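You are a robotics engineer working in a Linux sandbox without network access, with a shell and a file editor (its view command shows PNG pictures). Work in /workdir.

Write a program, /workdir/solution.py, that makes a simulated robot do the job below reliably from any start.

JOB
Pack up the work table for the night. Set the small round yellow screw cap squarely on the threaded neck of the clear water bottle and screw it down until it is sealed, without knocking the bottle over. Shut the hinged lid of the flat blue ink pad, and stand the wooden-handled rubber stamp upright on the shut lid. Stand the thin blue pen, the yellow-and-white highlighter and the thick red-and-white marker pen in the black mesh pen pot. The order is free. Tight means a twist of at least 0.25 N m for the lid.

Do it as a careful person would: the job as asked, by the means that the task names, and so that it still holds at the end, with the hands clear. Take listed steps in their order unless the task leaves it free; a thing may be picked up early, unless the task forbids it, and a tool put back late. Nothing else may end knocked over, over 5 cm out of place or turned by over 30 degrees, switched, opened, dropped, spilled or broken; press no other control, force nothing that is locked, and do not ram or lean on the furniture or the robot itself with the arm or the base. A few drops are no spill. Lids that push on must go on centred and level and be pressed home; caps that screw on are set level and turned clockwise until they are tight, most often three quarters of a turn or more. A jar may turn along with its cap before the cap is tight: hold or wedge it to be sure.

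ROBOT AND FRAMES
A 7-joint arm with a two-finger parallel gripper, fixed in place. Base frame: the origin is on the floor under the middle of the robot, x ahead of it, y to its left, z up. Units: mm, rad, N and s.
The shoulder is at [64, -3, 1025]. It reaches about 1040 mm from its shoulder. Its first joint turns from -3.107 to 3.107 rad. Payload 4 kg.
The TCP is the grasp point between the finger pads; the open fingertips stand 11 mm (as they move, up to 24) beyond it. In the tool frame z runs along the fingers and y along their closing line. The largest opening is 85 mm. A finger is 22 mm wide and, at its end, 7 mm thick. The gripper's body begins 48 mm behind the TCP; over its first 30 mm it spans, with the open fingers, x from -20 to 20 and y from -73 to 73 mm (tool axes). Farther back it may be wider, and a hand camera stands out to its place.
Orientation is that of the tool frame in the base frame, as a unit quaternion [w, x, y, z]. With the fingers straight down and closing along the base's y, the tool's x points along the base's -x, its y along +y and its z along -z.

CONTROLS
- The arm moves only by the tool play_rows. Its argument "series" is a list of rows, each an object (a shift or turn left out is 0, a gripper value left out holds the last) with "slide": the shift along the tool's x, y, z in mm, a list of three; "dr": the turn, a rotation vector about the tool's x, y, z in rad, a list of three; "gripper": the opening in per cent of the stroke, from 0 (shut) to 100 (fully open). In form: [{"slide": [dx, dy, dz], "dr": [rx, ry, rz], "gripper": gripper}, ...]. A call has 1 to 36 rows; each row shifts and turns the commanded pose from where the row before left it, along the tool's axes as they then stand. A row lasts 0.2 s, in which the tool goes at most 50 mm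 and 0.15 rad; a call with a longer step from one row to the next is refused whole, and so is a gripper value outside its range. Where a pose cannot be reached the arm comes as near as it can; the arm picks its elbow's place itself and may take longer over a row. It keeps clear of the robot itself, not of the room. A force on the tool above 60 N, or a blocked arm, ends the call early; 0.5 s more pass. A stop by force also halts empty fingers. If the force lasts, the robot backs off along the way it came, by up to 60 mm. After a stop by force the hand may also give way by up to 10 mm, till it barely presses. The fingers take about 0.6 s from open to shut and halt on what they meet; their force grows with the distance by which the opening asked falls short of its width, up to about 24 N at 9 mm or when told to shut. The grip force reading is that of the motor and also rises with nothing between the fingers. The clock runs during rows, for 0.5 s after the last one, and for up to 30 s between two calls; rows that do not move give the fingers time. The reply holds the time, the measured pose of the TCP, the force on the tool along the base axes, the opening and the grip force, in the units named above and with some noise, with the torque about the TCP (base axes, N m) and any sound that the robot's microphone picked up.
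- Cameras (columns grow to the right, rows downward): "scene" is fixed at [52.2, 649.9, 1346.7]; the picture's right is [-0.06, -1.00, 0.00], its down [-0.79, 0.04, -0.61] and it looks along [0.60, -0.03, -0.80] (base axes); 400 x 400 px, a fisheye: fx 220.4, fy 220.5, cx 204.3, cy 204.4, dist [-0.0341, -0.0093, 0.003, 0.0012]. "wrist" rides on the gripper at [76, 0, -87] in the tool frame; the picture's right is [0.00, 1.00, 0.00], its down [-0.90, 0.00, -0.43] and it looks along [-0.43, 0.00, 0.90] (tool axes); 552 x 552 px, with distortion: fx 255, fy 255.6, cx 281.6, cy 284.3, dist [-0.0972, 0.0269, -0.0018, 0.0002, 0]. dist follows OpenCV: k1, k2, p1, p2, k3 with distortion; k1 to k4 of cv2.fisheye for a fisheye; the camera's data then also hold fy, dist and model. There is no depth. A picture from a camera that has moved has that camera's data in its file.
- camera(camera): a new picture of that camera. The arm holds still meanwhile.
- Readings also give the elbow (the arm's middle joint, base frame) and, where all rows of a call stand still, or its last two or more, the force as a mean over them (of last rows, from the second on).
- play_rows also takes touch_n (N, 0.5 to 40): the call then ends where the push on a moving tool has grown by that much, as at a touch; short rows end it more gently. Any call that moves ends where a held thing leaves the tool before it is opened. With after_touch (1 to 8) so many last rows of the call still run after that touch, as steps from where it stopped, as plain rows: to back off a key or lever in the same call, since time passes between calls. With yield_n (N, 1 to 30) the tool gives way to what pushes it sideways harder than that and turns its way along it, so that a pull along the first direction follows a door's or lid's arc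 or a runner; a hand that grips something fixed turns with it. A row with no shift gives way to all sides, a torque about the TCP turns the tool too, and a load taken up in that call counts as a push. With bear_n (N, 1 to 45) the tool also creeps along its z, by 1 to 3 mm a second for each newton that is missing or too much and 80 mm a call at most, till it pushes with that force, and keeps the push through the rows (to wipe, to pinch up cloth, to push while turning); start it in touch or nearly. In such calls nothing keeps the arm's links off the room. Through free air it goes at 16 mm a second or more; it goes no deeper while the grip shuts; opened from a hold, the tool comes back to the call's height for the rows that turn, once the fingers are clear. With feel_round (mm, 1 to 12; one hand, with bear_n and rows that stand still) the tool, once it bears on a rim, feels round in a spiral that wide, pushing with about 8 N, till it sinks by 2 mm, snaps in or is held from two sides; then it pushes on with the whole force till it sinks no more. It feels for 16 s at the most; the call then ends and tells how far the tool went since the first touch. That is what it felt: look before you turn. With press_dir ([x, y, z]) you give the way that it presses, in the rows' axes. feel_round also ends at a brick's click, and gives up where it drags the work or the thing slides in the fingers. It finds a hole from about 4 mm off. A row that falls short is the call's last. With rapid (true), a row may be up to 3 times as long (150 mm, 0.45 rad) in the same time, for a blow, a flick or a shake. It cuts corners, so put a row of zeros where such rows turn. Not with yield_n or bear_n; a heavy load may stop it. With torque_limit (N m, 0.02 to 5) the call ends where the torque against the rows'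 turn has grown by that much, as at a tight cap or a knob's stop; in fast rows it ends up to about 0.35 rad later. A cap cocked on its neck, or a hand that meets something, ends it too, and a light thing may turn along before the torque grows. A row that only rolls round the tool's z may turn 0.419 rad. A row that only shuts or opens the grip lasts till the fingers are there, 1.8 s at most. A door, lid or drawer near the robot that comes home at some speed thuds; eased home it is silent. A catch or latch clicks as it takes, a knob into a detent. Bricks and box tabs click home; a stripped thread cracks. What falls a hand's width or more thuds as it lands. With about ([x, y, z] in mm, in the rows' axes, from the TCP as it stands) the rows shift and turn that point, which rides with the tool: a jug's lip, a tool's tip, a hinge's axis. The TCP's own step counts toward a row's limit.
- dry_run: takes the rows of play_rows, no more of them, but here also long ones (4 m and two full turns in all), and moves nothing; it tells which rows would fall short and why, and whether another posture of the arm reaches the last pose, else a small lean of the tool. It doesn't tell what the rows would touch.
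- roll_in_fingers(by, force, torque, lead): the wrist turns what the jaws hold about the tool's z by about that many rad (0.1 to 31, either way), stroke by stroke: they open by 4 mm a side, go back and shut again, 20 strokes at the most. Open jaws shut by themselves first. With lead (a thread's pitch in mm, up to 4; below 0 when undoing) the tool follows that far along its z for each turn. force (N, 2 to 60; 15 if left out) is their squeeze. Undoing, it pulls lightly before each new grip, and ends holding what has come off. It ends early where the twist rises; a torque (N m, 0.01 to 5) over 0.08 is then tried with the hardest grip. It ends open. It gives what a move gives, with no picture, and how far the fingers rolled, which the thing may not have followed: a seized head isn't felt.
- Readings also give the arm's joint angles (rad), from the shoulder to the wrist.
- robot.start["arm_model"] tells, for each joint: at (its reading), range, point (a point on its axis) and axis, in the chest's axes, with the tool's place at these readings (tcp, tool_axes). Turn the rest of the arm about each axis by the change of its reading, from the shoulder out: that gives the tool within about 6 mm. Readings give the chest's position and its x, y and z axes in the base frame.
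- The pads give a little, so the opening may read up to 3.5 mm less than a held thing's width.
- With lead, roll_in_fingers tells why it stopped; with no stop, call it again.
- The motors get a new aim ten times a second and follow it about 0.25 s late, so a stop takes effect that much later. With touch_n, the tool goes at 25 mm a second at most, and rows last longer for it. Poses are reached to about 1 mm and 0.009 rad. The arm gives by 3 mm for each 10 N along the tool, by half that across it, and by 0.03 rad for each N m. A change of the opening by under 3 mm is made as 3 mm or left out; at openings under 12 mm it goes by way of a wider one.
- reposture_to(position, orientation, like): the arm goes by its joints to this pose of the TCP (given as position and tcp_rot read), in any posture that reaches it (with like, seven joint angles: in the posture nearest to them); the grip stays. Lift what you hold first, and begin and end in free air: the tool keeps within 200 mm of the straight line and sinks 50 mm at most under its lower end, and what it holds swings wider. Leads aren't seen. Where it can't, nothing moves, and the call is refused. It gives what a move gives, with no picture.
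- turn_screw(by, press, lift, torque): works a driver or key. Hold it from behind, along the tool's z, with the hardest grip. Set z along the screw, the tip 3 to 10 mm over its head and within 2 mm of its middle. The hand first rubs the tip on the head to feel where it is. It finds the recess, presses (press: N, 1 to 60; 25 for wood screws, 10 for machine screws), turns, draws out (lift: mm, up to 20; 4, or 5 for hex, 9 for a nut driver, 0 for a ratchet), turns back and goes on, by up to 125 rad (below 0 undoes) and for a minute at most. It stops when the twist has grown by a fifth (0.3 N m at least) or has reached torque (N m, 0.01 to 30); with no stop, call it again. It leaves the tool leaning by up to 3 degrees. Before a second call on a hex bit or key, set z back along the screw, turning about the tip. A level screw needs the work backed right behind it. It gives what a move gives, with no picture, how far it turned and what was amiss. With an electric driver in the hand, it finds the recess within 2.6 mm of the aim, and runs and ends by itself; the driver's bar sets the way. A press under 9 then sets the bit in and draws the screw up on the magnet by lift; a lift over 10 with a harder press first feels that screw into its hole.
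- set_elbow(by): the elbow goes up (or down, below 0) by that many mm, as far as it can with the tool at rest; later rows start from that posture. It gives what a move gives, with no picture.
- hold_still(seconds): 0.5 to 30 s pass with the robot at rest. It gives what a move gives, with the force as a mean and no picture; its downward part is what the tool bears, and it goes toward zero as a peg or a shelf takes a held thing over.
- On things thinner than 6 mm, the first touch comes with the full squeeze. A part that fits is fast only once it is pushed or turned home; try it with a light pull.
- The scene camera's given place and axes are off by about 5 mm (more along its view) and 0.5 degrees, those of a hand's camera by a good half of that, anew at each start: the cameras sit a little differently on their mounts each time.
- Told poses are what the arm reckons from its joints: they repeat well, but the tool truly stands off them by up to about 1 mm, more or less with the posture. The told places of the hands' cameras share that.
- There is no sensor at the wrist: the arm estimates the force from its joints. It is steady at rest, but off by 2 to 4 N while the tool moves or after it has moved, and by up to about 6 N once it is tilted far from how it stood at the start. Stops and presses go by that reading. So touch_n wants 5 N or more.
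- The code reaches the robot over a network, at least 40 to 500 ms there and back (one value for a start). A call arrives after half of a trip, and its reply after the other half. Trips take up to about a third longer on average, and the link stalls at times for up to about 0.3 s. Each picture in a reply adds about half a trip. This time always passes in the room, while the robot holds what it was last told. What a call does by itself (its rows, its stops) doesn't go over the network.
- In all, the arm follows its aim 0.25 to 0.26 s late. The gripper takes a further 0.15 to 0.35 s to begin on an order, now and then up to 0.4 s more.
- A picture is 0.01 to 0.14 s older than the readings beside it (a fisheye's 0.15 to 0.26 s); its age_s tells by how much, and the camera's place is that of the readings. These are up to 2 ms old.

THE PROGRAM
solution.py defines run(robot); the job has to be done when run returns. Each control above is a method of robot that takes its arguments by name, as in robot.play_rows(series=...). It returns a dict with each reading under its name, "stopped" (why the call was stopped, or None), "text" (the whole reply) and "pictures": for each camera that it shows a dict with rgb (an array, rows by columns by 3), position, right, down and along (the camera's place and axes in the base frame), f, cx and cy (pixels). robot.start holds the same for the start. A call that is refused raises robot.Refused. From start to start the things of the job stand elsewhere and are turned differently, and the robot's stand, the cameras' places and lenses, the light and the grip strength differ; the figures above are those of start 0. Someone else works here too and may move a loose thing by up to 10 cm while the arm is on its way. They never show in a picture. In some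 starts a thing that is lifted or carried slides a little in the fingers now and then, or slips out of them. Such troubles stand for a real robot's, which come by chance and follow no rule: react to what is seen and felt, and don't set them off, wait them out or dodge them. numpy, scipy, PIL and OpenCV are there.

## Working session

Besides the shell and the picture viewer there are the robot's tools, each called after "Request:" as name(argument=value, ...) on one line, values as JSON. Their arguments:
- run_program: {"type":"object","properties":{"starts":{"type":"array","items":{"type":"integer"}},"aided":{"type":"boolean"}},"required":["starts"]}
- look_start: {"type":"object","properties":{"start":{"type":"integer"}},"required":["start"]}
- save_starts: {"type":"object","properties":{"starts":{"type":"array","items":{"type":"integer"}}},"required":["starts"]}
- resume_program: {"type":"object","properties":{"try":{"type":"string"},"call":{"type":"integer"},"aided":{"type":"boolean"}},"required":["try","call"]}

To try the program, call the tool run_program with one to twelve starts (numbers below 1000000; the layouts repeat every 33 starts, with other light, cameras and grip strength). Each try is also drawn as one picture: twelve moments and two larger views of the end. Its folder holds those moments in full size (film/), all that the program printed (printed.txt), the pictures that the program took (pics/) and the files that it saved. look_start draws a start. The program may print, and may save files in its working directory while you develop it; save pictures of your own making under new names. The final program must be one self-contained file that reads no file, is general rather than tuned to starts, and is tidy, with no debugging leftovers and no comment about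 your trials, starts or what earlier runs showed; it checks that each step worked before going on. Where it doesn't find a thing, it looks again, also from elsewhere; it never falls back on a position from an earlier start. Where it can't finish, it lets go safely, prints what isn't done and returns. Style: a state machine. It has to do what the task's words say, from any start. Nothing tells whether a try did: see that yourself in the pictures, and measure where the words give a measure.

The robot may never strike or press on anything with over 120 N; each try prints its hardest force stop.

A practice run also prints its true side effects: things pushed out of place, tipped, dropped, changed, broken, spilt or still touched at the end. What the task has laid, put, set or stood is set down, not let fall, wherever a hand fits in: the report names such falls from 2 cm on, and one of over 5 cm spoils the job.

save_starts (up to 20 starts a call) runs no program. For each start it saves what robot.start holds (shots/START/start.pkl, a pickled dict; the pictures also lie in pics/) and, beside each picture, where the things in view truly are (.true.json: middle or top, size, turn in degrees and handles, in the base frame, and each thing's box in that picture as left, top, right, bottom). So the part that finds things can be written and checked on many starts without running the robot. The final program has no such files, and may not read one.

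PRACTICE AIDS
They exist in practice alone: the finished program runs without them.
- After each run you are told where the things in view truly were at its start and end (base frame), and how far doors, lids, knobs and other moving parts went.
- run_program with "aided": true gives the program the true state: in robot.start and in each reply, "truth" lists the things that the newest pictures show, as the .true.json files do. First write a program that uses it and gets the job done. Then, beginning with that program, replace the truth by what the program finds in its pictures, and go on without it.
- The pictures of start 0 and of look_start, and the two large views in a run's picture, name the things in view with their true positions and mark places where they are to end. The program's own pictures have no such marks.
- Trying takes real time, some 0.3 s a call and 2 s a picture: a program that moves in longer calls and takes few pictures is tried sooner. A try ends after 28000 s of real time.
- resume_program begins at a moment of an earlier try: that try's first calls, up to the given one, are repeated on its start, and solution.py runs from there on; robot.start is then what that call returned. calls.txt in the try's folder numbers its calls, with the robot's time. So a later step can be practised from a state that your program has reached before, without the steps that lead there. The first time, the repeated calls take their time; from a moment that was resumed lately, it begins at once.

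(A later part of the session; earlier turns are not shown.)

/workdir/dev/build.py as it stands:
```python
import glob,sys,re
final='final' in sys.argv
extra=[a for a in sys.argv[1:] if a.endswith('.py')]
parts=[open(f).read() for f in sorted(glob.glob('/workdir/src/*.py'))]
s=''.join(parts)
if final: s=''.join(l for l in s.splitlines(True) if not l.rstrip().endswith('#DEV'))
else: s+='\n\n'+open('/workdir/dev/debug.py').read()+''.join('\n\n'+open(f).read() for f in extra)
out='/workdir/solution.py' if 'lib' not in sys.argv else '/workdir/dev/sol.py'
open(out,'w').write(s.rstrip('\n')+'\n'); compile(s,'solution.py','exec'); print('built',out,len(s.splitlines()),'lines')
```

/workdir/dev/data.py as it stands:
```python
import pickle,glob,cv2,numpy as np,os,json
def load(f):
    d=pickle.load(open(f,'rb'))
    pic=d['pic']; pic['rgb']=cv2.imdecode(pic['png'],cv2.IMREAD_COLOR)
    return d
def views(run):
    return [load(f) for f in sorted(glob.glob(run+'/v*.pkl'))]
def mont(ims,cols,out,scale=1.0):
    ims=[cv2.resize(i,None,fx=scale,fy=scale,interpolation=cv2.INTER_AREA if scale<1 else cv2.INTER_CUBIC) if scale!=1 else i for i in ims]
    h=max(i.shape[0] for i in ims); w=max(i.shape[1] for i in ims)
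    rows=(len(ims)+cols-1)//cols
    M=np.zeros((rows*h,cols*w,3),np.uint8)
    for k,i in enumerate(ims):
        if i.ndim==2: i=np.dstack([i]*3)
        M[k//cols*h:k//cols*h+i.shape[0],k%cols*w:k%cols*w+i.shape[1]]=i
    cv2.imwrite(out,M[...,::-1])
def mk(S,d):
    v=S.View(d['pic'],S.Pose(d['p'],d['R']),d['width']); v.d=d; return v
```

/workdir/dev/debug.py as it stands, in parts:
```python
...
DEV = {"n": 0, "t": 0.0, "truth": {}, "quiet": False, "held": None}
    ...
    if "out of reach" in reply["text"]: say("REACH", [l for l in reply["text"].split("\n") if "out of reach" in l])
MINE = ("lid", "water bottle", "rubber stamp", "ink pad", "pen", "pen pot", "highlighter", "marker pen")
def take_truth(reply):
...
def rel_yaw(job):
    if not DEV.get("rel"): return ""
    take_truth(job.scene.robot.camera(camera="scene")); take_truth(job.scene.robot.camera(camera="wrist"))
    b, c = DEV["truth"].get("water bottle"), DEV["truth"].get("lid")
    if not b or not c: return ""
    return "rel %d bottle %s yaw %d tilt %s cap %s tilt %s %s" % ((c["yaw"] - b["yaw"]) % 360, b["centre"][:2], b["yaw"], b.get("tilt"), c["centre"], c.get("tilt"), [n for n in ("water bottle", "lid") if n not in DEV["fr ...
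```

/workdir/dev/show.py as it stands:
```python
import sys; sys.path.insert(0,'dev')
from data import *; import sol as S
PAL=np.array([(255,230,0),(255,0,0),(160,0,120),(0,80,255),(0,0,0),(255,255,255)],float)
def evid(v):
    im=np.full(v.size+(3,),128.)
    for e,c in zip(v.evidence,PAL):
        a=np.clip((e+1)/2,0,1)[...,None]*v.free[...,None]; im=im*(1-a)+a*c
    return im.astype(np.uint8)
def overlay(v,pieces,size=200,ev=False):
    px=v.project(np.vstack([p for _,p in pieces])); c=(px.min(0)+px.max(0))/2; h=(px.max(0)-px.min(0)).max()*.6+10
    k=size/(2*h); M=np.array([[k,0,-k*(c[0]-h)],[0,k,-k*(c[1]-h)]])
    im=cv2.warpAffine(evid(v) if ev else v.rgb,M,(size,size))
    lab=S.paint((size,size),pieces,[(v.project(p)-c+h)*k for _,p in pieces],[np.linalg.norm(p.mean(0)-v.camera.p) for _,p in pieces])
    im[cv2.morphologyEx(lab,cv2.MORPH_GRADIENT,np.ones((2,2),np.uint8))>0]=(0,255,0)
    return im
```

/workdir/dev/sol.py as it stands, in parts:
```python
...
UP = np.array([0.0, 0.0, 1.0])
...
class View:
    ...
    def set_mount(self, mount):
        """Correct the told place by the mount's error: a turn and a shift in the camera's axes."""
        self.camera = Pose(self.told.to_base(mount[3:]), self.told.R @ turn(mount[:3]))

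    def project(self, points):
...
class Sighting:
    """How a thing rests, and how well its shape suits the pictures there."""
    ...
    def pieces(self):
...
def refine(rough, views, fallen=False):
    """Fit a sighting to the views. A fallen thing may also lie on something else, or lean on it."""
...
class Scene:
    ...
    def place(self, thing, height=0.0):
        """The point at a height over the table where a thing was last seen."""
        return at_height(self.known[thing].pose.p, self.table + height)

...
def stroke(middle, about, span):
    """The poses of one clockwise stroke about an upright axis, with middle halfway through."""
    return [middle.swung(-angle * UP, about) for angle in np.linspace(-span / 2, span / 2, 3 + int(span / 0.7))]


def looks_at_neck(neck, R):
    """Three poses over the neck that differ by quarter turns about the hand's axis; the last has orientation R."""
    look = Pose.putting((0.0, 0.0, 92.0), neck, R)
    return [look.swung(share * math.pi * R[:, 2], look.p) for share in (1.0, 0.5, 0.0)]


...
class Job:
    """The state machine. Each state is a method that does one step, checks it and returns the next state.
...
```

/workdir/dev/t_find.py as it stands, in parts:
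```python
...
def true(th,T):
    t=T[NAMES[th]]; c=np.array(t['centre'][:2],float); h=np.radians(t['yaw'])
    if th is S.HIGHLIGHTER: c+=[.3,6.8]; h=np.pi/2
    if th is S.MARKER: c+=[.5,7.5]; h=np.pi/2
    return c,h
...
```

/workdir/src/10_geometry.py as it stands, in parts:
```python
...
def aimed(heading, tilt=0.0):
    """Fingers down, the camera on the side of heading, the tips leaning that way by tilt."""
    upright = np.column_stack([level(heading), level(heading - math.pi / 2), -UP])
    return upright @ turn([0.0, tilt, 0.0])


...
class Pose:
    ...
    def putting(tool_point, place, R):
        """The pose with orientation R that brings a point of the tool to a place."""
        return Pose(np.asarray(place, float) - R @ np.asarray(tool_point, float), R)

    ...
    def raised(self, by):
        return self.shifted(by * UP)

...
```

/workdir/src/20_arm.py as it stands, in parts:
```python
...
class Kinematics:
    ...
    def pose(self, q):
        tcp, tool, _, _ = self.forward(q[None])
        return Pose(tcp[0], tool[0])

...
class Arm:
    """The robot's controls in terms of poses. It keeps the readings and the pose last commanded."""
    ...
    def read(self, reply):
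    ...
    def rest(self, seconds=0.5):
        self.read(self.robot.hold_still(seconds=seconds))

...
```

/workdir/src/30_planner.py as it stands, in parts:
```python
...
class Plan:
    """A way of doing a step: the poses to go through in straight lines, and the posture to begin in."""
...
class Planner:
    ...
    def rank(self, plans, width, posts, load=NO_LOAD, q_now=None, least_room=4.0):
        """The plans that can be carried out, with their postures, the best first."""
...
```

```bash
cd /workdir && for s in 1 12 31; do echo "--- $s"; cut -c1-230 runs/021_start$s/log.txt; done
```

```text
--- 1
[0] == survey 
[0] go 1 room 202.21 cost 0.61 [-0.38,-0.23,0.,1.65,-0.11,1.44,0.38]
[7] go 1 room 202.21 cost 0.26 [0.7,-0.11,0.,1.56,0.14,1.42,-0.5]
[11] go 1 room 202.21 cost 0.13 [1.19,0.3,0.,1.1,0.19,1.51,-0.68]
[14] go 1 room 164.00 cost 1.30 [0.49,0.63,0.,0.66,-0.,1.85,1.41]
[21] go 1 room 169.40 cost 0.38 [0.4,0.28,0.,1.3,0.06,1.07,-0.12]
[26] go 1 room 164.00 cost 0.90 [0.26,0.52,0.,0.85,-0.,1.77,-1.56]
[32] calib 1580 [0.1,0.06,0.19] [0.98,1.75,-2.95] 782.29
[32] find BOTTLE 0.60/0.24 [453.7,8.1]    err -1.3,0.1 v6 
[32] find POT 0.79/0.34 [755.9,1.8]    err -1.1,-0.2 v6 
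[32] find PAD 0.89/0.00 [495.2,476.1] 246   err -0.8,-0.9 v6 
[32] find CAP 0.99/0.67 [558.9,199.4]    err -1.1,-0.6,2.8 tilt 0 v6 
[32] find STAMP 0.90/0.18 [690.,266.9]    err -1.0,-0.1,2.3 tilt 0 v6 
[32] find MARKER 0.86/0.00 [489.1,-142.1] 268   err -2.1,1.4,2.3 tilt 90 v6 
[32] find HIGHLIGHTER 0.87/0.14 [588.8,-88.9] 269   err -1.3,1.3,2.8 tilt 90 v6 
[32] find THIN_PEN 0.76/0.32 [582.,76.6] -4   err -0.0,-1.4,2.3 tilt 0 v6 
[32] == choose 
[32] == pick cap
[50] go 1 room 45.68 cost 0.79 [0.38,0.65,0.,1.37,-0.,1.13,-1.95]
[53] find CAP 0.99/0.00 [559.3,199.6]    err -0.7,-0.4,2.8 tilt 0 v7 
[59] came down True -1.51 [-2.4,0.6,1.3]
[64] grip 31.10 [-2.13,0.51,-3.21]
[73] grip 31.70 [-0.6,-1.51,0.27]
[73] held CAP 0.98 bias [-1.99,0.46,0.03] change [0.,0.,0.] px 2.7 true [-0.33,-0.54,0.27] v8
[76] == set_cap cap
[76] go 2 room 200.13 cost 0.39 [0.01,0.21,0.,1.54,-0.,1.4,-0.56]
[80] held CAP 0.94 bias [-1.99,0.46,0.03] change [-1.47,1.62,-0.02] px 0.8 true [-0.6,-0.01,1.57] v9
[80] find BOTTLE 0.51/0.00 [452.5,8.]    err -2.5,-0.0 v9 
[82] held CAP 0.95 bias [-1.99,0.46,0.03] change [-0.76,0.37,-0.04] px 1.0 true [0.44,-0.42,0.77] v10
[88] held CAP 0.93 bias [-1.99,0.46,0.03] change [-1.37,2.12,-0.06] px 1.2 true [0.34,-0.22,0.77] v11
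[93] held CAP 0.89 bias [-1.99,0.46,0.03] change [1.74,-0.49,-0.01] px 2.3 true [-0.79,0.25,1.07] v12
[93] pinpoint [([452.5, 8.2], 0.51), ([453.4, 6.3], 0.55), ([454.8, 7.6], 0.73)] [455.0, 8.0, 886.0]
[99] cap set True [0.19,0.17,5.8] [1.2,-1.,-0.8] rel 349 bottle [455.0, 8.0] yaw 70 tilt 0 cap [454.0, 8.0, 999.0] tilt 0 []
[99] TROUBLE the cap does not sit on the neck
--- 12
[0] == survey 
[0] go 1 room 202.21 cost 0.73 [-0.38,-0.23,0.,1.65,-0.11,1.44,0.38]
[9] go 1 room 202.21 cost 0.27 [0.69,-0.11,0.,1.56,0.14,1.42,-0.5]
[13] go 1 room 202.21 cost 0.13 [1.19,0.3,0.,1.1,0.19,1.51,-0.68]
[15] go 1 room 164.00 cost 1.30 [0.49,0.63,0.,0.66,0.,1.85,1.41]
[22] go 1 room 169.40 cost 0.38 [0.4,0.28,0.,1.3,0.05,1.07,-0.11]
[27] go 1 room 164.00 cost 0.90 [0.26,0.52,0.,0.85,0.,1.77,-1.56]
[32] calib 1275 [-0.06,-0.44,0.32] [2.02,-1.36,0.46] 780.34
[32] find BOTTLE 0.79/0.20 [784.1,199.2]    err 0.1,-1.8 v6 
[32] find POT 0.79/0.37 [714.6,85.5]    err 0.6,-2.5 v6 
[32] find PAD 0.83/0.00 [521.7,442.] 106   err 1.7,-2.0 v6 
[32] find CAP 0.99/0.58 [560.6,198.]    err 0.6,-2.0,0.8 tilt 0 v6 
[32] find STAMP 0.91/0.22 [650.6,204.1]    err 0.6,-1.9,0.3 tilt 0 v6 
[32] find MARKER 0.86/0.00 [489.7,-144.2] 269   err -1.5,-0.7,0.3 tilt 90 v6 
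[32] find HIGHLIGHTER 0.88/0.00 [589.4,-91.] 269   err -0.8,-0.8,0.8 tilt 90 v6 
[32] find THIN_PEN 0.76/0.22 [473.1,2.9] 289   err -0.9,-3.1,0.3 tilt 0 v6 
[32] == choose 
[32] == pick cap
[50] go 1 room 23.33 cost 7.64 [0.37,0.65,0.,1.36,0.,1.13,0.5]
[58] find CAP 0.99/0.00 [561.,198.3]    err 1.0,-1.7,0.8 tilt 0 v7 
[64] came down True -0.77 [0.,0.6,2.]
[66] grip 31.60 [0.66,1.,0.05]
[75] grip 31.20 [0.97,0.45,0.13]
[75] held CAP 0.97 bias [-0.39,0.89,0.01] change [0.,0.,0.] px 0.5 true [-0.08,-0.24,-1.04] v8
[78] == set_cap cap
[78] go 2 room 15.07 cost 3.24 [0.15,0.81,0.,0.65,-0.23,1.35,-2.53]
[85] held CAP 0.62 bias [-0.39,0.89,0.01] change [-0.61,-3.36,-0.01] px 5.1 true [-0.82,0.54,-0.7] v9
[85] find BOTTLE 0.75/0.00 [784.6,201.8]    err 0.6,0.8 v9 
[87] held CAP 0.61 bias [-0.39,0.89,0.01] change [0.97,-4.82,-0.01] px 4.6 true [-0.54,0.6,-0.59] v10
[92] held CAP 0.95 bias [-0.39,0.89,0.01] change [0.03,-0.23,0.04] px 0.5 true [-0.59,-0.98,-0.28] v11
[97] held CAP 0.92 bias [-0.39,0.89,0.01] change [-0.04,0.22,-0.01] px 0.2 true [0.09,-0.72,-0.53] v12
[97] pinpoint [([784.5, 201.8], 0.74), ([783.4, 199.7], 0.73), ([784.9, 199.2], 0.8)] [784.0, 201.0, 886.0]
[103] cap set True [-0.69,-0.68,-0.9] [1.4,0.9,0.4] rel 143 bottle [784.0, 201.0] yaw -150 tilt 0 cap [784.0, 201.0, 993.0] tilt 0 []
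[103] == screw_cap cap
[106] stroke 0.80 [0.3,-0.4,205.4] [1.2,0.4,9.3] rel 98 bottle [785.0, 201.0] yaw -150 tilt 0 cap [785.0, 201.0, 993.0] tilt 0 []
[111] == tighten_cap cap
[112] TROUBLE the arm has no free way there
--- 31
[0] == survey 
[0] go 1 room 202.21 cost 0.74 [-0.38,-0.23,0.,1.65,-0.11,1.44,0.38]
[10] go 1 room 202.21 cost 0.26 [0.7,-0.11,0.,1.56,0.14,1.42,-0.5]
[14] go 1 room 202.21 cost 0.13 [1.19,0.3,0.,1.1,0.19,1.51,-0.68]
[17] go 1 room 164.00 cost 1.30 [0.49,0.63,0.,0.66,-0.,1.85,1.41]
[24] go 1 room 169.40 cost 0.38 [0.4,0.28,0.,1.3,0.06,1.07,-0.12]
[30] go 1 room 164.00 cost 0.90 [0.26,0.52,0.,0.85,-0.,1.77,-1.56]
[36] calib 1179 [-0.27,0.22,-0.22] [2.01,0.68,-0.84] 780.78
[36] find BOTTLE 0.74/0.23 [795.7,243.7]    err 1.7,0.7 v6 
[36] find POT 0.81/0.43 [795.8,112.4]    err 2.8,0.4 v6 
[36] find PAD 0.87/0.00 [522.9,423.6] 87   err 0.9,0.6 v6 
[36] find CAP 0.98/0.55 [561.2,249.9]    err 1.2,-0.1,1.3 tilt 0 v6 
[36] find STAMP 0.92/0.22 [635.5,276.6]    err 1.5,0.6,0.8 tilt 0 v6 
[36] find MARKER 0.86/0.00 [491.7,-92.1] 269   err 0.5,1.4,0.8 tilt 90 v6 
[36] find HIGHLIGHTER 0.89/0.02 [591.4,-39.3] 269   err 1.3,0.9,1.3 tilt 90 v6 
[36] find THIN_PEN 0.67/0.22 [683.9,93.1] 271   err -0.1,-1.9,0.8 tilt 0 v6 
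[36] == choose 
[36] == pick cap
[54] go 1 room 13.36 cost 8.71 [0.46,0.7,0.,1.27,0.,1.17,0.41]
[62] find CAP 0.85/0.00 [560.8,250.1]    err 0.8,0.1,1.3 tilt 0 v7 
[69] came down True -0.71 [1.1,-0.3,0.4]
[72] grip 31.50 [0.53,0.68,-1.5]
[84] grip 31.20 [0.14,0.,0.32]
[84] held CAP 0.97 bias [-0.34,0.7,-0.05] change [0.,0.,0.] px 0.6 true [0.68,0.38,-0.09] v8
[87] == set_cap cap
[87] go 2 room 25.66 cost 2.25 [0.17,0.72,0.,0.9,-0.33,1.07,-2.47]
[95] held CAP 0.71 bias [-0.34,0.7,-0.05] change [-0.42,-1.89,0.03] px 2.8 true [0.87,-0.87,-0.86] v9
[95] find BOTTLE 0.71/0.00 [797.2,245.9]    err 3.2,2.9 v9 
[98] held CAP 0.70 bias [-0.34,0.7,-0.05] change [-0.75,-1.34,-0.03] px 2.8 true [1.19,-0.63,-0.47] v10
[105] held CAP 0.86 bias [-0.34,0.7,-0.05] change [-1.84,2.16,-0.02] px 0.7 true [0.64,0.31,-0.45] v11
[111] held CAP 0.92 bias [-0.34,0.7,-0.05] change [0.01,0.55,-0.01] px 0.7 true [-0.52,-0.02,-0.13] v12
[111] pinpoint [([796.6, 245.9], 0.68), ([794.8, 244.3], 0.66), ([795.3, 243.0], 0.69)] [794.0, 243.0, 886.0]
[117] cap set True [-0.29,0.19,6.] [1.2,-0.5,2.9] rel 85 bottle [794.0, 243.0] yaw -92 tilt 0 cap [796.0, 244.0, 1000.0] tilt 0 []
[117] TROUBLE the cap does not sit on the neck
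```

```bash
cd /workdir && python3 dev/build.py lib && cat >> dev/data.py <<'EOF'
def mkv(S,d):
    v=mk(S,d)
    if d.get('mount') is not None: v.set_mount(d['mount'])
    return v
def known(S,d,name):
    f,*r=d['known'][name]; return S.Sighting(getattr(S,f),*r)
def scene_from(S,d,start):
    class R: pass
    r=R(); r.start=pickle.load(open('shots/%d/start.pkl'%(start%33),'rb')); r.Refused=Exception
    j=S.Job(r); sc=j.scene
    sc.mount=d['mount']; sc.planner.table=d['table']; sc.arm.q=d['q']; sc.arm.pose=sc.arm.aim=S.Pose(d['p'],d['R']); sc.arm.width=d['width']
    names={t.name:t for t in (S.BOTTLE,S.POT,*S.TASKS)}
    sc.known={names[n]:known(S,d,n) for n in d['known']}
    return j
EOF
cat > dev/t_pin.py <<'EOF'
import sys; sys.path.insert(0,'dev')
from show import *
ims=[]
for s in (1,12,31):
    vs=[d for d in views('runs/021_start%d'%s) if d['tag']=='pinpoint']
    for ev in (False,True):
      for d in vs:
        v=mkv(S,d); k=known(S,d,'bottle'); t=d['truth']['water bottle']['centre']
        r=S.refine(k,[v])
        tr=S.replace(k,x=t[0],y=t[1],support=780.)
        ims.append(overlay(v,r.pieces(),250,ev))
        if not ev: print(s,r.pose.p.round(1),t,d['table'],round(r.agreement,2))
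mont(ims,6,'/tmp/a.png')
EOF
python3 dev/t_pin.py
```

```text
built /workdir/dev/sol.py 1801 lines
1 [452.5   8.2 979.8] [455.0, 8.0, 886.0] 780.7707159113974 0.47
1 [453.4   6.3 979.8] [455.0, 8.0, 886.0] 780.7707159113974 0.47
1 [455.1   7.3 979.8] [455.0, 8.0, 886.0] 780.7707159113974 0.61
12 [784.5 201.8 978.6] [784.0, 201.0, 886.0] 779.5707159113973 0.74
12 [783.4 199.7 978.6] [784.0, 201.0, 886.0] 779.5707159113973 0.73
12 [784.9 199.2 978.6] [784.0, 201.0, 886.0] 779.5707159113973 0.8
31 [796.6 245.9 979.1] [794.0, 243.0, 886.0] 780.0707159113973 0.68
31 [794.8 244.3 979.1] [794.0, 243.0, 886.0] 780.0707159113973 0.66
31 [795.3 243.  979.1] [794.0, 243.0, 886.0] 780.0707159113973 0.69
```

View /tmp/a.png

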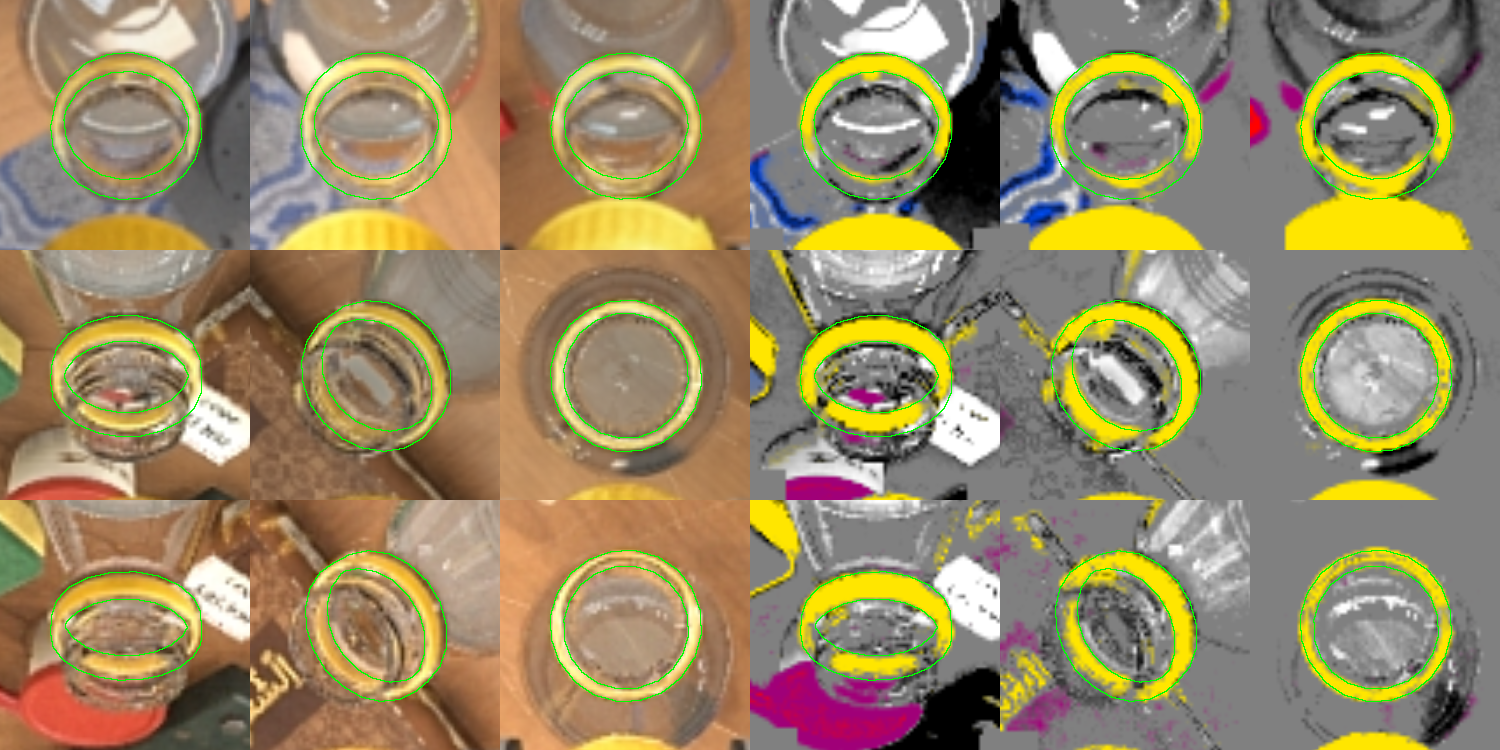

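```bash
cd /workdir && tail -5 runs/021_start1/calls.txt | cut -c1-200; tail -5 runs/021_start31/calls.txt | cut -c1-200
cat > dev/e5.py <<'EOF'
def run(robot):
    arm = Arm(robot)
    class J: pass
    job = J(); job.scene = J(); job.scene.robot = robot; DEV["rel"] = 1
    p0 = arm.pose.p.copy()
    print(rel_yaw(job))
    r = robot.play_rows(series=[{}] * 4, bear_n=10.0, feel_round=4.0, press_dir=(-UP @ arm.aim.R).tolist())
    arm.read(r)
    print(r["text"][:700]); print([k for k in r])
    print(arm.pose.p - p0, arm.force, rel_yaw(job))
    arm.rest(1.0)
    print(arm.pose.p - p0, arm.force, rel_yaw(job))
EOF
python3 dev/build.py dev/e5.py
```

```text
45 95.6 s play_rows
46 96.5 s play_rows
47 98.9 s play_rows
48 99.0 s camera
49 99.3 s camera
42 112.7 s play_rows
43 114.1 s play_rows
44 117.2 s play_rows
45 117.6 s camera
46 118.1 s camera
built /workdir/solution.py 1815 lines
```

Request:
resume_program(try="021_start1", call=47, aided=true)

```text
start 1: the program ran to its end; ended at 120 s after 8 calls; force stops 0; side effects: water/cap is still touched; picture: runs/022_start1/film.png
truly, at the start (base frame, mm): water bottle middle [455.0, 8.0, 886.0], turned 70.0 degrees; ink pad lid middle [545.0, 455.0, 822.0], turned to 110.0 degrees (shut 0.0, open 180.0); rubber stamp middle [691.0, 267.0, 817.0], turned -96.0 degrees; ink pad middle [496.0, 477.0, 786.0], turned -114.0 degrees; pen middle [582.0, 78.0, 785.0], turned 177.0 degrees; pen pot middle [757.0, 2.0, 829.0], turned 97.0 degrees; highlighter middle [590.0, -97.0, 788.0], turned 0.0 degrees; marker pen middle [491.0, -151.0, 789.0], turned 0.0 degrees; marker pen cap middle [492.0, -99.0, 789.0], turned 0.0 degrees; lid middle [560.0, 200.0, 786.0], turned -90.0 degrees
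truly, at the end (base frame, mm): water bottle middle [455.0, 9.0, 887.0], turned 70.0 degrees; ink pad lid middle [545.0, 455.0, 822.0], turned to 110.0 degrees (shut 0.0, open 180.0); rubber stamp middle [691.0, 267.0, 817.0], turned -96.0 degrees; ink pad middle [496.0, 477.0, 786.0], turned -114.0 degrees; pen middle [582.0, 78.0, 785.0], turned 177.0 degrees; pen pot middle [757.0, 2.0, 829.0], turned 97.0 degrees; highlighter middle [590.0, -97.0, 788.0], turned 0.0 degrees; marker pen middle [491.0, -151.0, 789.0], turned 0.0 degrees; lid middle [454.0, 8.0, 993.0], turned 57.0 degrees; marker pen cap middle [492.0, -99.0, 789.0], turned 0.0 degrees; highlighter cap middle [591.0, -50.0, 788.0], turned 0.0 degrees; middle table drawer middle [598.0, -25.0, 657.0], slid to 0.0 (shut 0.0, open 330.0); kitchen scale tare button middle [694.0, -225.0, 799.0], slid to -0.0 (shut 0.0, open 2.0); kitchen scale middle [780.0, -170.0, 789.0], turned -90.0 degrees
truly, parts that move: ink pad lid turns from 0 (shut) to 180 (open) degrees: 110 at the start, 110 to 110 on the way, 110 at the end; poetry book cover turns from 0 (shut) to 180 (open) degrees: -0 at the start, -0 to -0 on the way, -0 at the end; middle table drawer slides from 0 (shut) to 330 (open) mm: 0 at the start, 0 to 0 on the way, 0 at the end; left table drawer slides from 0 (shut) to 330 (open) mm: 0 at the start, 0 to 0 on the way, 0 at the end; kitchen scale tare button slides from 0 (shut) to 2 (open) mm: -0 at the start, -0 to -0 on the way, -0 at the end
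rel 349 bottle [455.0, 8.0] yaw 70 tilt 0 cap [454.0, 8.0, 999.0] tilt 0 []
time_s: 116.9
position: [453.6, 7.5, 1011.5]
tcp_rot: [0.0, 0.275, 0.962, -0.006]
ft_force: [-0.4, -1.9, 8.6]
mean force: [-2.11, -2.12, 8.2]
torque: [-0.05, -0.2, -0.14]
width: 31.7
gripper_force: 36.7
joint angles: [-0.302, 0.274, -0.422, 1.681, 0.131, 1.218, 2.433]
elbow: [164.0, -38.8, 1431.0]
joints allow a turn about the tool's z of: [5.76, -1.571]
the tool went since the first touch: [-1.2, -0.1, -0.1]
chest position: [-0.1, -0.0, 1024.8]
chest axes: [[1.0, 0.0, 0.0001], [0.0, 1.0, 0.0], [-0.0001, 0.0, 1.0]]
['stopped', 'text', 'time_s', 'position', 'tcp_rot', 'ft_force', 'mean force', 'torque', 'width', 'gripper_force', 'joint angles', 'elbow', "joints allow a turn about the tool's z of", 'the tool went since the first touch', 'chest position', 'chest axes', 'truth', 'pictures']
[-0.7 -0.3 -6.7] [-2.11 -2.12  8.2 ] rel 347 bottle [455.0, 9.0] yaw 70 tilt 1 cap [454.0, 8.0, 993.0] tilt 1 []
[-0.6 -0.2 -6.6] [-0.15 -1.86  8.61] rel 347 bottle [455.0, 9.0] yaw 70 tilt 1 cap [454.0, 8.0, 993.0] tilt 1 []
```

Request:
resume_program(try="021_start31", call=44, aided=true)

```text
start 31: the program ran to its end; ended at 140 s after 8 calls; force stops 0; side effects: water/cap is still touched; picture: runs/023_start31/film.png
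truly, at the start (base frame, mm): water bottle middle [794.0, 243.0, 886.0], turned -92.0 degrees; ink pad lid middle [469.0, 426.0, 822.0], turned to 110.0 degrees (shut 0.0, open 180.0); rubber stamp middle [634.0, 276.0, 817.0], turned -173.0 degrees; ink pad middle [522.0, 423.0, 786.0], turned 86.0 degrees; pen middle [684.0, 95.0, 785.0], turned 90.0 degrees; pen pot middle [793.0, 112.0, 829.0], turned 168.0 degrees; highlighter middle [590.0, -47.0, 788.0], turned 0.0 degrees; marker pen middle [491.0, -101.0, 789.0], turned 0.0 degrees; marker pen cap middle [492.0, -49.0, 789.0], turned 0.0 degrees; highlighter cap middle [591.0, 0.0, 788.0], turned 0.0 degrees; kitchen scale tare button middle [694.0, -175.0, 799.0], slid to -0.0 (shut 0.0, open 2.0)
truly, at the end (base frame, mm): water bottle middle [794.0, 243.0, 887.0], turned -92.0 degrees; ink pad lid middle [469.0, 426.0, 822.0], turned to 110.0 degrees (shut 0.0, open 180.0); rubber stamp middle [634.0, 276.0, 817.0], turned -173.0 degrees; ink pad middle [522.0, 423.0, 786.0], turned 86.0 degrees; pen middle [684.0, 95.0, 785.0], turned 90.0 degrees; pen pot middle [793.0, 112.0, 829.0], turned 168.0 degrees; highlighter middle [590.0, -47.0, 788.0], turned 0.0 degrees; marker pen middle [491.0, -101.0, 789.0], turned 0.0 degrees; lid middle [796.0, 244.0, 1000.0], turned -7.0 degrees; sponge middle [975.0, 285.0, 796.0]; poetry book cover middle [780.0, 466.0, 811.0], turned to -0.0 degrees (shut 0.0, open 180.0); book middle [780.0, 462.0, 795.0], turned -90.0 degrees; pencil middle [965.0, 110.0, 784.0], turned -81.0 degrees; paste tub lid middle [1015.0, 420.0, 826.0], turned -90.0 degrees; desk fan vanes middle [1123.0, 150.0, 1045.0], turned to -0.0 degrees (shut 0.0, open 180.0); book label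 middle [932.0, 450.0, 780.0], turned -90.0 degrees
truly, parts that move: ink pad lid turns from 0 (shut) to 180 (open) degrees: 110 at the start, 110 to 110 on the way, 110 at the end; kitchen scale tare button slides from 0 (shut) to 2 (open) mm: -0 at the start, -0 to -0 on the way, -0 at the end; poetry book cover turns from 0 (shut) to 180 (open) degrees: -0 at the start, -0 to -0 on the way, -0 at the end; middle table drawer slides from 0 (shut) to 330 (open) mm: 0 at the start, 0 to 0 on the way, 0 at the end; left table drawer slides from 0 (shut) to 330 (open) mm: 0 at the start, 0 to 0 on the way, 0 at the end; desk fan vanes turns from 0 (shut) to 180 (open) degrees: -0 at the start, -0 to -0 on the way, -0 at the end
rel 85 bottle [794.0, 243.0] yaw -92 tilt 0 cap [796.0, 244.0, 1000.0] tilt 0 []
time_s: 135.8
position: [792.4, 241.3, 1019.9]
tcp_rot: [-0.099, 0.894, 0.355, 0.253]
ft_force: [0.4, 1.1, 9.0]
mean force: [0.69, -0.43, 10.03]
torque: [-0.12, 0.29, 0.01]
width: 31.2
gripper_force: 41.7
joint angles: [0.019, 0.901, -0.569, 0.784, 0.232, 1.028, 0.405]
elbow: [388.0, 0.2, 1289.0]
joints allow a turn about the tool's z of: [3.84, -2.967]
the tool went since the first touch: [0.1, -0.3, -0.1]
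chest position: [-0.4, -0.1, 1024.6]
chest axes: [[1.0, 0.0, 0.0002], [0.0, 1.0, 0.0], [-0.0002, 0.0, 1.0]]
['stopped', 'text', 'time_s', 'position', 'tcp_rot', 'ft_force', 'mean force', 'torque', 'width', 'gripper_force', 'joint angles', 'elbow', "joints allow a turn about the tool's z of", 'the tool went since the first touch', 'chest position', 'chest axes', 'truth', 'pictures']
[ 0.2 -0.2  0. ] [ 0.69 -0.43 10.03] rel 85 bottle [794.0, 243.0] yaw -92 tilt 0 cap [796.0, 244.0, 1000.0] tilt 0 []
[ 0.3 -0.1  0. ] [0.53 1.01 9.35] rel 85 bottle [794.0, 243.0] yaw -92 tilt 0 cap [796.0, 244.0, 1000.0] tilt 0 []
```

```bash
cd /workdir && cat > dev/t_pin2.py <<'EOF'
import sys; sys.path.insert(0,'dev')
from show import *
from scipy.optimize import least_squares
for run in sys.argv[1:]:
    vs=[d for d in views(run) if d['tag']=='pinpoint'][:3]
    if len(vs)<3: continue
    V=[mkv(S,d) for d in vs]; k=known(S,vs[0],'bottle'); t=np.array(vs[0]['truth']['water bottle']['centre'])
    px=[v.project(S.refine(k,[v]).pose.p) for v in V]
    ax=vs[-1]['R'][:,2]
    print(run,'axis',ax.round(2),'table',round(vs[0]['table'],1),'mount',vs[0]['mount'].round(4))
    for dz in (0,1,2,3):
        f=lambda g: np.concatenate([v.project(np.array([g[0],g[1],k.pose.p[2]+dz]))+g[2:]-p for v,p in zip(V,px)])
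        r=least_squares(f,[k.x,k.y,0,0])
        print('  dz',dz,'err',(r.x[:2]-t[:2]).round(2),'duv',r.x[2:].round(2),'res',np.abs(r.fun).max().round(2))
        if abs(ax[2])>.99: break
EOF
python3 dev/t_pin2.py runs/021_start*; cat dev/t_ringz.py
```

```text
runs/021_start1 axis [-0.01  0.   -1.  ] table 780.8 mount [ 1.7000e-03  1.1000e-03  3.2000e-03  9.8130e-01  1.7485e+00 -1.4357e+00]
  dz 0 err [-1.18 -0.3 ] duv [0.4  1.63] res 0.14
runs/021_start12 axis [ 0.28  0.26 -0.92] table 779.6 mount [-1.0000e-03 -7.7000e-03  5.6000e-03  2.0205e+00 -1.3555e+00  1.2323e+00]
  dz 0 err [ 0.56 -0.65] duv [1.48 0.72] res 0.14
  dz 1 err [ 0.25 -0.93] duv [1.49 0.15] res 0.14
  dz 2 err [-0.05 -1.2 ] duv [ 1.5  -0.43] res 0.13
  dz 3 err [-0.36 -1.48] duv [ 1.51 -1.01] res 0.13
runs/021_start31 axis [ 0.38  0.35 -0.86] table 780.1 mount [-0.0047  0.0038 -0.0038  2.0132  0.6847 -0.1296]
  dz 0 err [1.8  1.17] duv [0.81 1.33] res 0.26
  dz 1 err [1.37 0.78] duv [0.82 0.73] res 0.26
  dz 2 err [0.94 0.38] duv [0.84 0.13] res 0.26
  dz 3 err [ 0.51 -0.02] duv [ 0.85 -0.48] res 0.26
import sys; sys.path.insert(0,'/workdir/dev')
import sol as S, numpy as np, cv2, itertools
from data import *
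from scipy.optimize import least_squares
S.DEV['quiet']=True
def cal780(vs):
    spread = np.array([0.005, 0.005, 0.005, 2.5, 2.5, 2.5]); best=np.zeros(6)
    for tol in (0.01,0.003,0.002):
        matches=[(a,b,*S.match_table(a,b,780.)) for a,b in itertools.combinations(vs,2)]
        def mis(g):
            for v in vs: v.set_mount(g*spread)
            gaps=np.concatenate([(f.meet_level(a,780.)-s.meet_level(b,780.))[:,:2]/(f.camera.p[2]-780.) for f,s,a,b in matches])
            return np.r_[np.arctan(gaps/tol).ravel(),g]
        best=least_squares(mis,best).x
    mis(best); return best*spread
for run in sys.argv[1:]:
    ds=views(run); vs=[mk(S,d) for d in ds if d['tag']=='survey']
    m=cal780(vs); t=ds[5]['truth']['water bottle']['centre']
    sh=lambda a:S.BOTTLE.at(S.Pose(np.array(a),np.eye(3)))
    b,ag=S.fit(vs,sh,(t[0],t[1],782.),(3,3,3))
    print(run,(b-[t[0],t[1],780]).round(1),round(ag,2),m[3:].round(1))
    ns=[mk(S,d) for d in ds if d['tag']=='neck']
    if ns:
        for v in ns: v.set_mount(m)
        b,ag=S.fit(ns,sh,(t[0],t[1],782.),(3,3,3)); print('  neck views',(b-[t[0],t[1],780]).round(1),round(ag,2), [ (S.refine(S.BOTTLE,[v],b[2],b).pose.p[:2]-t[:2]).round(1) for v in ns])
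```

```bash
cd /workdir && cat > dev/t_palm.py <<'EOF'
import sys; sys.path.insert(0,'dev')
from show import *
import time, itertools
d=views('runs/021_start12')[-1]
j=scene_from(S,d,12); sc=j.scene; sc.arm.width=85.
top=sc.place(S.BOTTLE,S.SEALED_TOP)
for tilt in (0,0.1,0.2,0.3,0.45,0.6,0.75):
  out=[]
  for span in (0.01,0.5,0.9,1.8):
    for looks in (0,1):
        plans=[]
        for h in S.HEADINGS:
            point=S.PALM-(20*(tilt>0),0,0)
            poses=S.stroke(S.Pose.putting(point,top,S.aimed(h,tilt)),top,span)
            plans.append(S.Plan([*(S.looks_at_neck(top,poses[0].R) if looks else []),poses[0].raised(15),*poses],0,h))
        r=sc.rank(plans,[S.BOTTLE])
        out.append((span,looks,len({p.detail for p in r}), round(r[0].room) if r else None))
  print(tilt,out)
EOF
python3 dev/t_palm.py
```

```text
0 [(0.01, 0, 0, None), (0.01, 1, 0, None), (0.5, 0, 0, None), (0.5, 1, 0, None), (0.9, 0, 0, None), (0.9, 1, 0, None), (1.8, 0, 0, None), (1.8, 1, 0, None)]
0.1 [(0.01, 0, 0, None), (0.01, 1, 0, None), (0.5, 0, 0, None), (0.5, 1, 0, None), (0.9, 0, 0, None), (0.9, 1, 0, None), (1.8, 0, 0, None), (1.8, 1, 0, None)]
0.2 [(0.01, 0, 0, None), (0.01, 1, 0, None), (0.5, 0, 0, None), (0.5, 1, 0, None), (0.9, 0, 0, None), (0.9, 1, 0, None), (1.8, 0, 0, None), (1.8, 1, 0, None)]
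0.3 [(0.01, 0, 0, None), (0.01, 1, 0, None), (0.5, 0, 0, None), (0.5, 1, 0, None), (0.9, 0, 0, None), (0.9, 1, 0, None), (1.8, 0, 0, None), (1.8, 1, 0, None)]
0.45 [(0.01, 0, 0, None), (0.01, 1, 0, None), (0.5, 0, 0, None), (0.5, 1, 0, None), (0.9, 0, 0, None), (0.9, 1, 0, None), (1.8, 0, 0, None), (1.8, 1, 0, None)]
0.6 [(0.01, 0, 0, None), (0.01, 1, 0, None), (0.5, 0, 0, None), (0.5, 1, 0, None), (0.9, 0, 0, None), (0.9, 1, 0, None), (1.8, 0, 0, None), (1.8, 1, 0, None)]
0.75 [(0.01, 0, 1, 8), (0.01, 1, 1, 8), (0.5, 0, 0, None), (0.5, 1, 0, None), (0.9, 0, 0, None), (0.9, 1, 0, None), (1.8, 0, 0, None), (1.8, 1, 0, None)]
```

```bash
cd /workdir && cat > dev/t_tall.py <<'EOF'
import json,glob,collections,numpy as np
MINE = ("lid", "water bottle", "rubber stamp", "ink pad", "pen", "pen pot", "highlighter", "marker pen")
rows=collections.defaultdict(list)
for s in range(33):
    T={}
    for f in glob.glob('shots/%d/pics/*.true.json'%s):
        j=json.load(open(f)); j=j if isinstance(j,list) else j.get('things',j)
        for t in j: T[t['name']]=t
    if s==12: print(T['water bottle'])
    hx=T['highlighter']['centre'] if 'highlighter' in T else [np.nan]*3
    far=max(T[n]['centre'][0] for n in MINE if n in T)
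    for n,t in T.items():
        if n in MINE or 'centre' not in t or 'size' not in t: continue
        top=t['centre'][2]+t['size'][2]/2-780
        if top>36: rows[n].append((t['centre'][0]-hx[0],t['centre'][1]-hx[1],top,t['centre'][0]-far,*t['size']))
for n,r in rows.items():
    r=np.array(r); print(n,len(r),'rel x',np.nanmin(r[:,0]),np.nanmax(r[:,0]),'rel y',np.nanmin(r[:,1]),np.nanmax(r[:,1]),'top',r[:,2].max(),'min beyond far',r[:,3].min(),'size',r[0,4:])
EOF
python3 dev/t_tall.py
```

```text
{'name': 'water bottle', 'centre': [784.0, 201.0, 886.0], 'size': [64.0, 64.0, 213.0], 'yaw': -150.0, 'tilt': 0, 'foot_top_z': [780.0, 993.0], 'box': [84, 302, 115, 358]}
```

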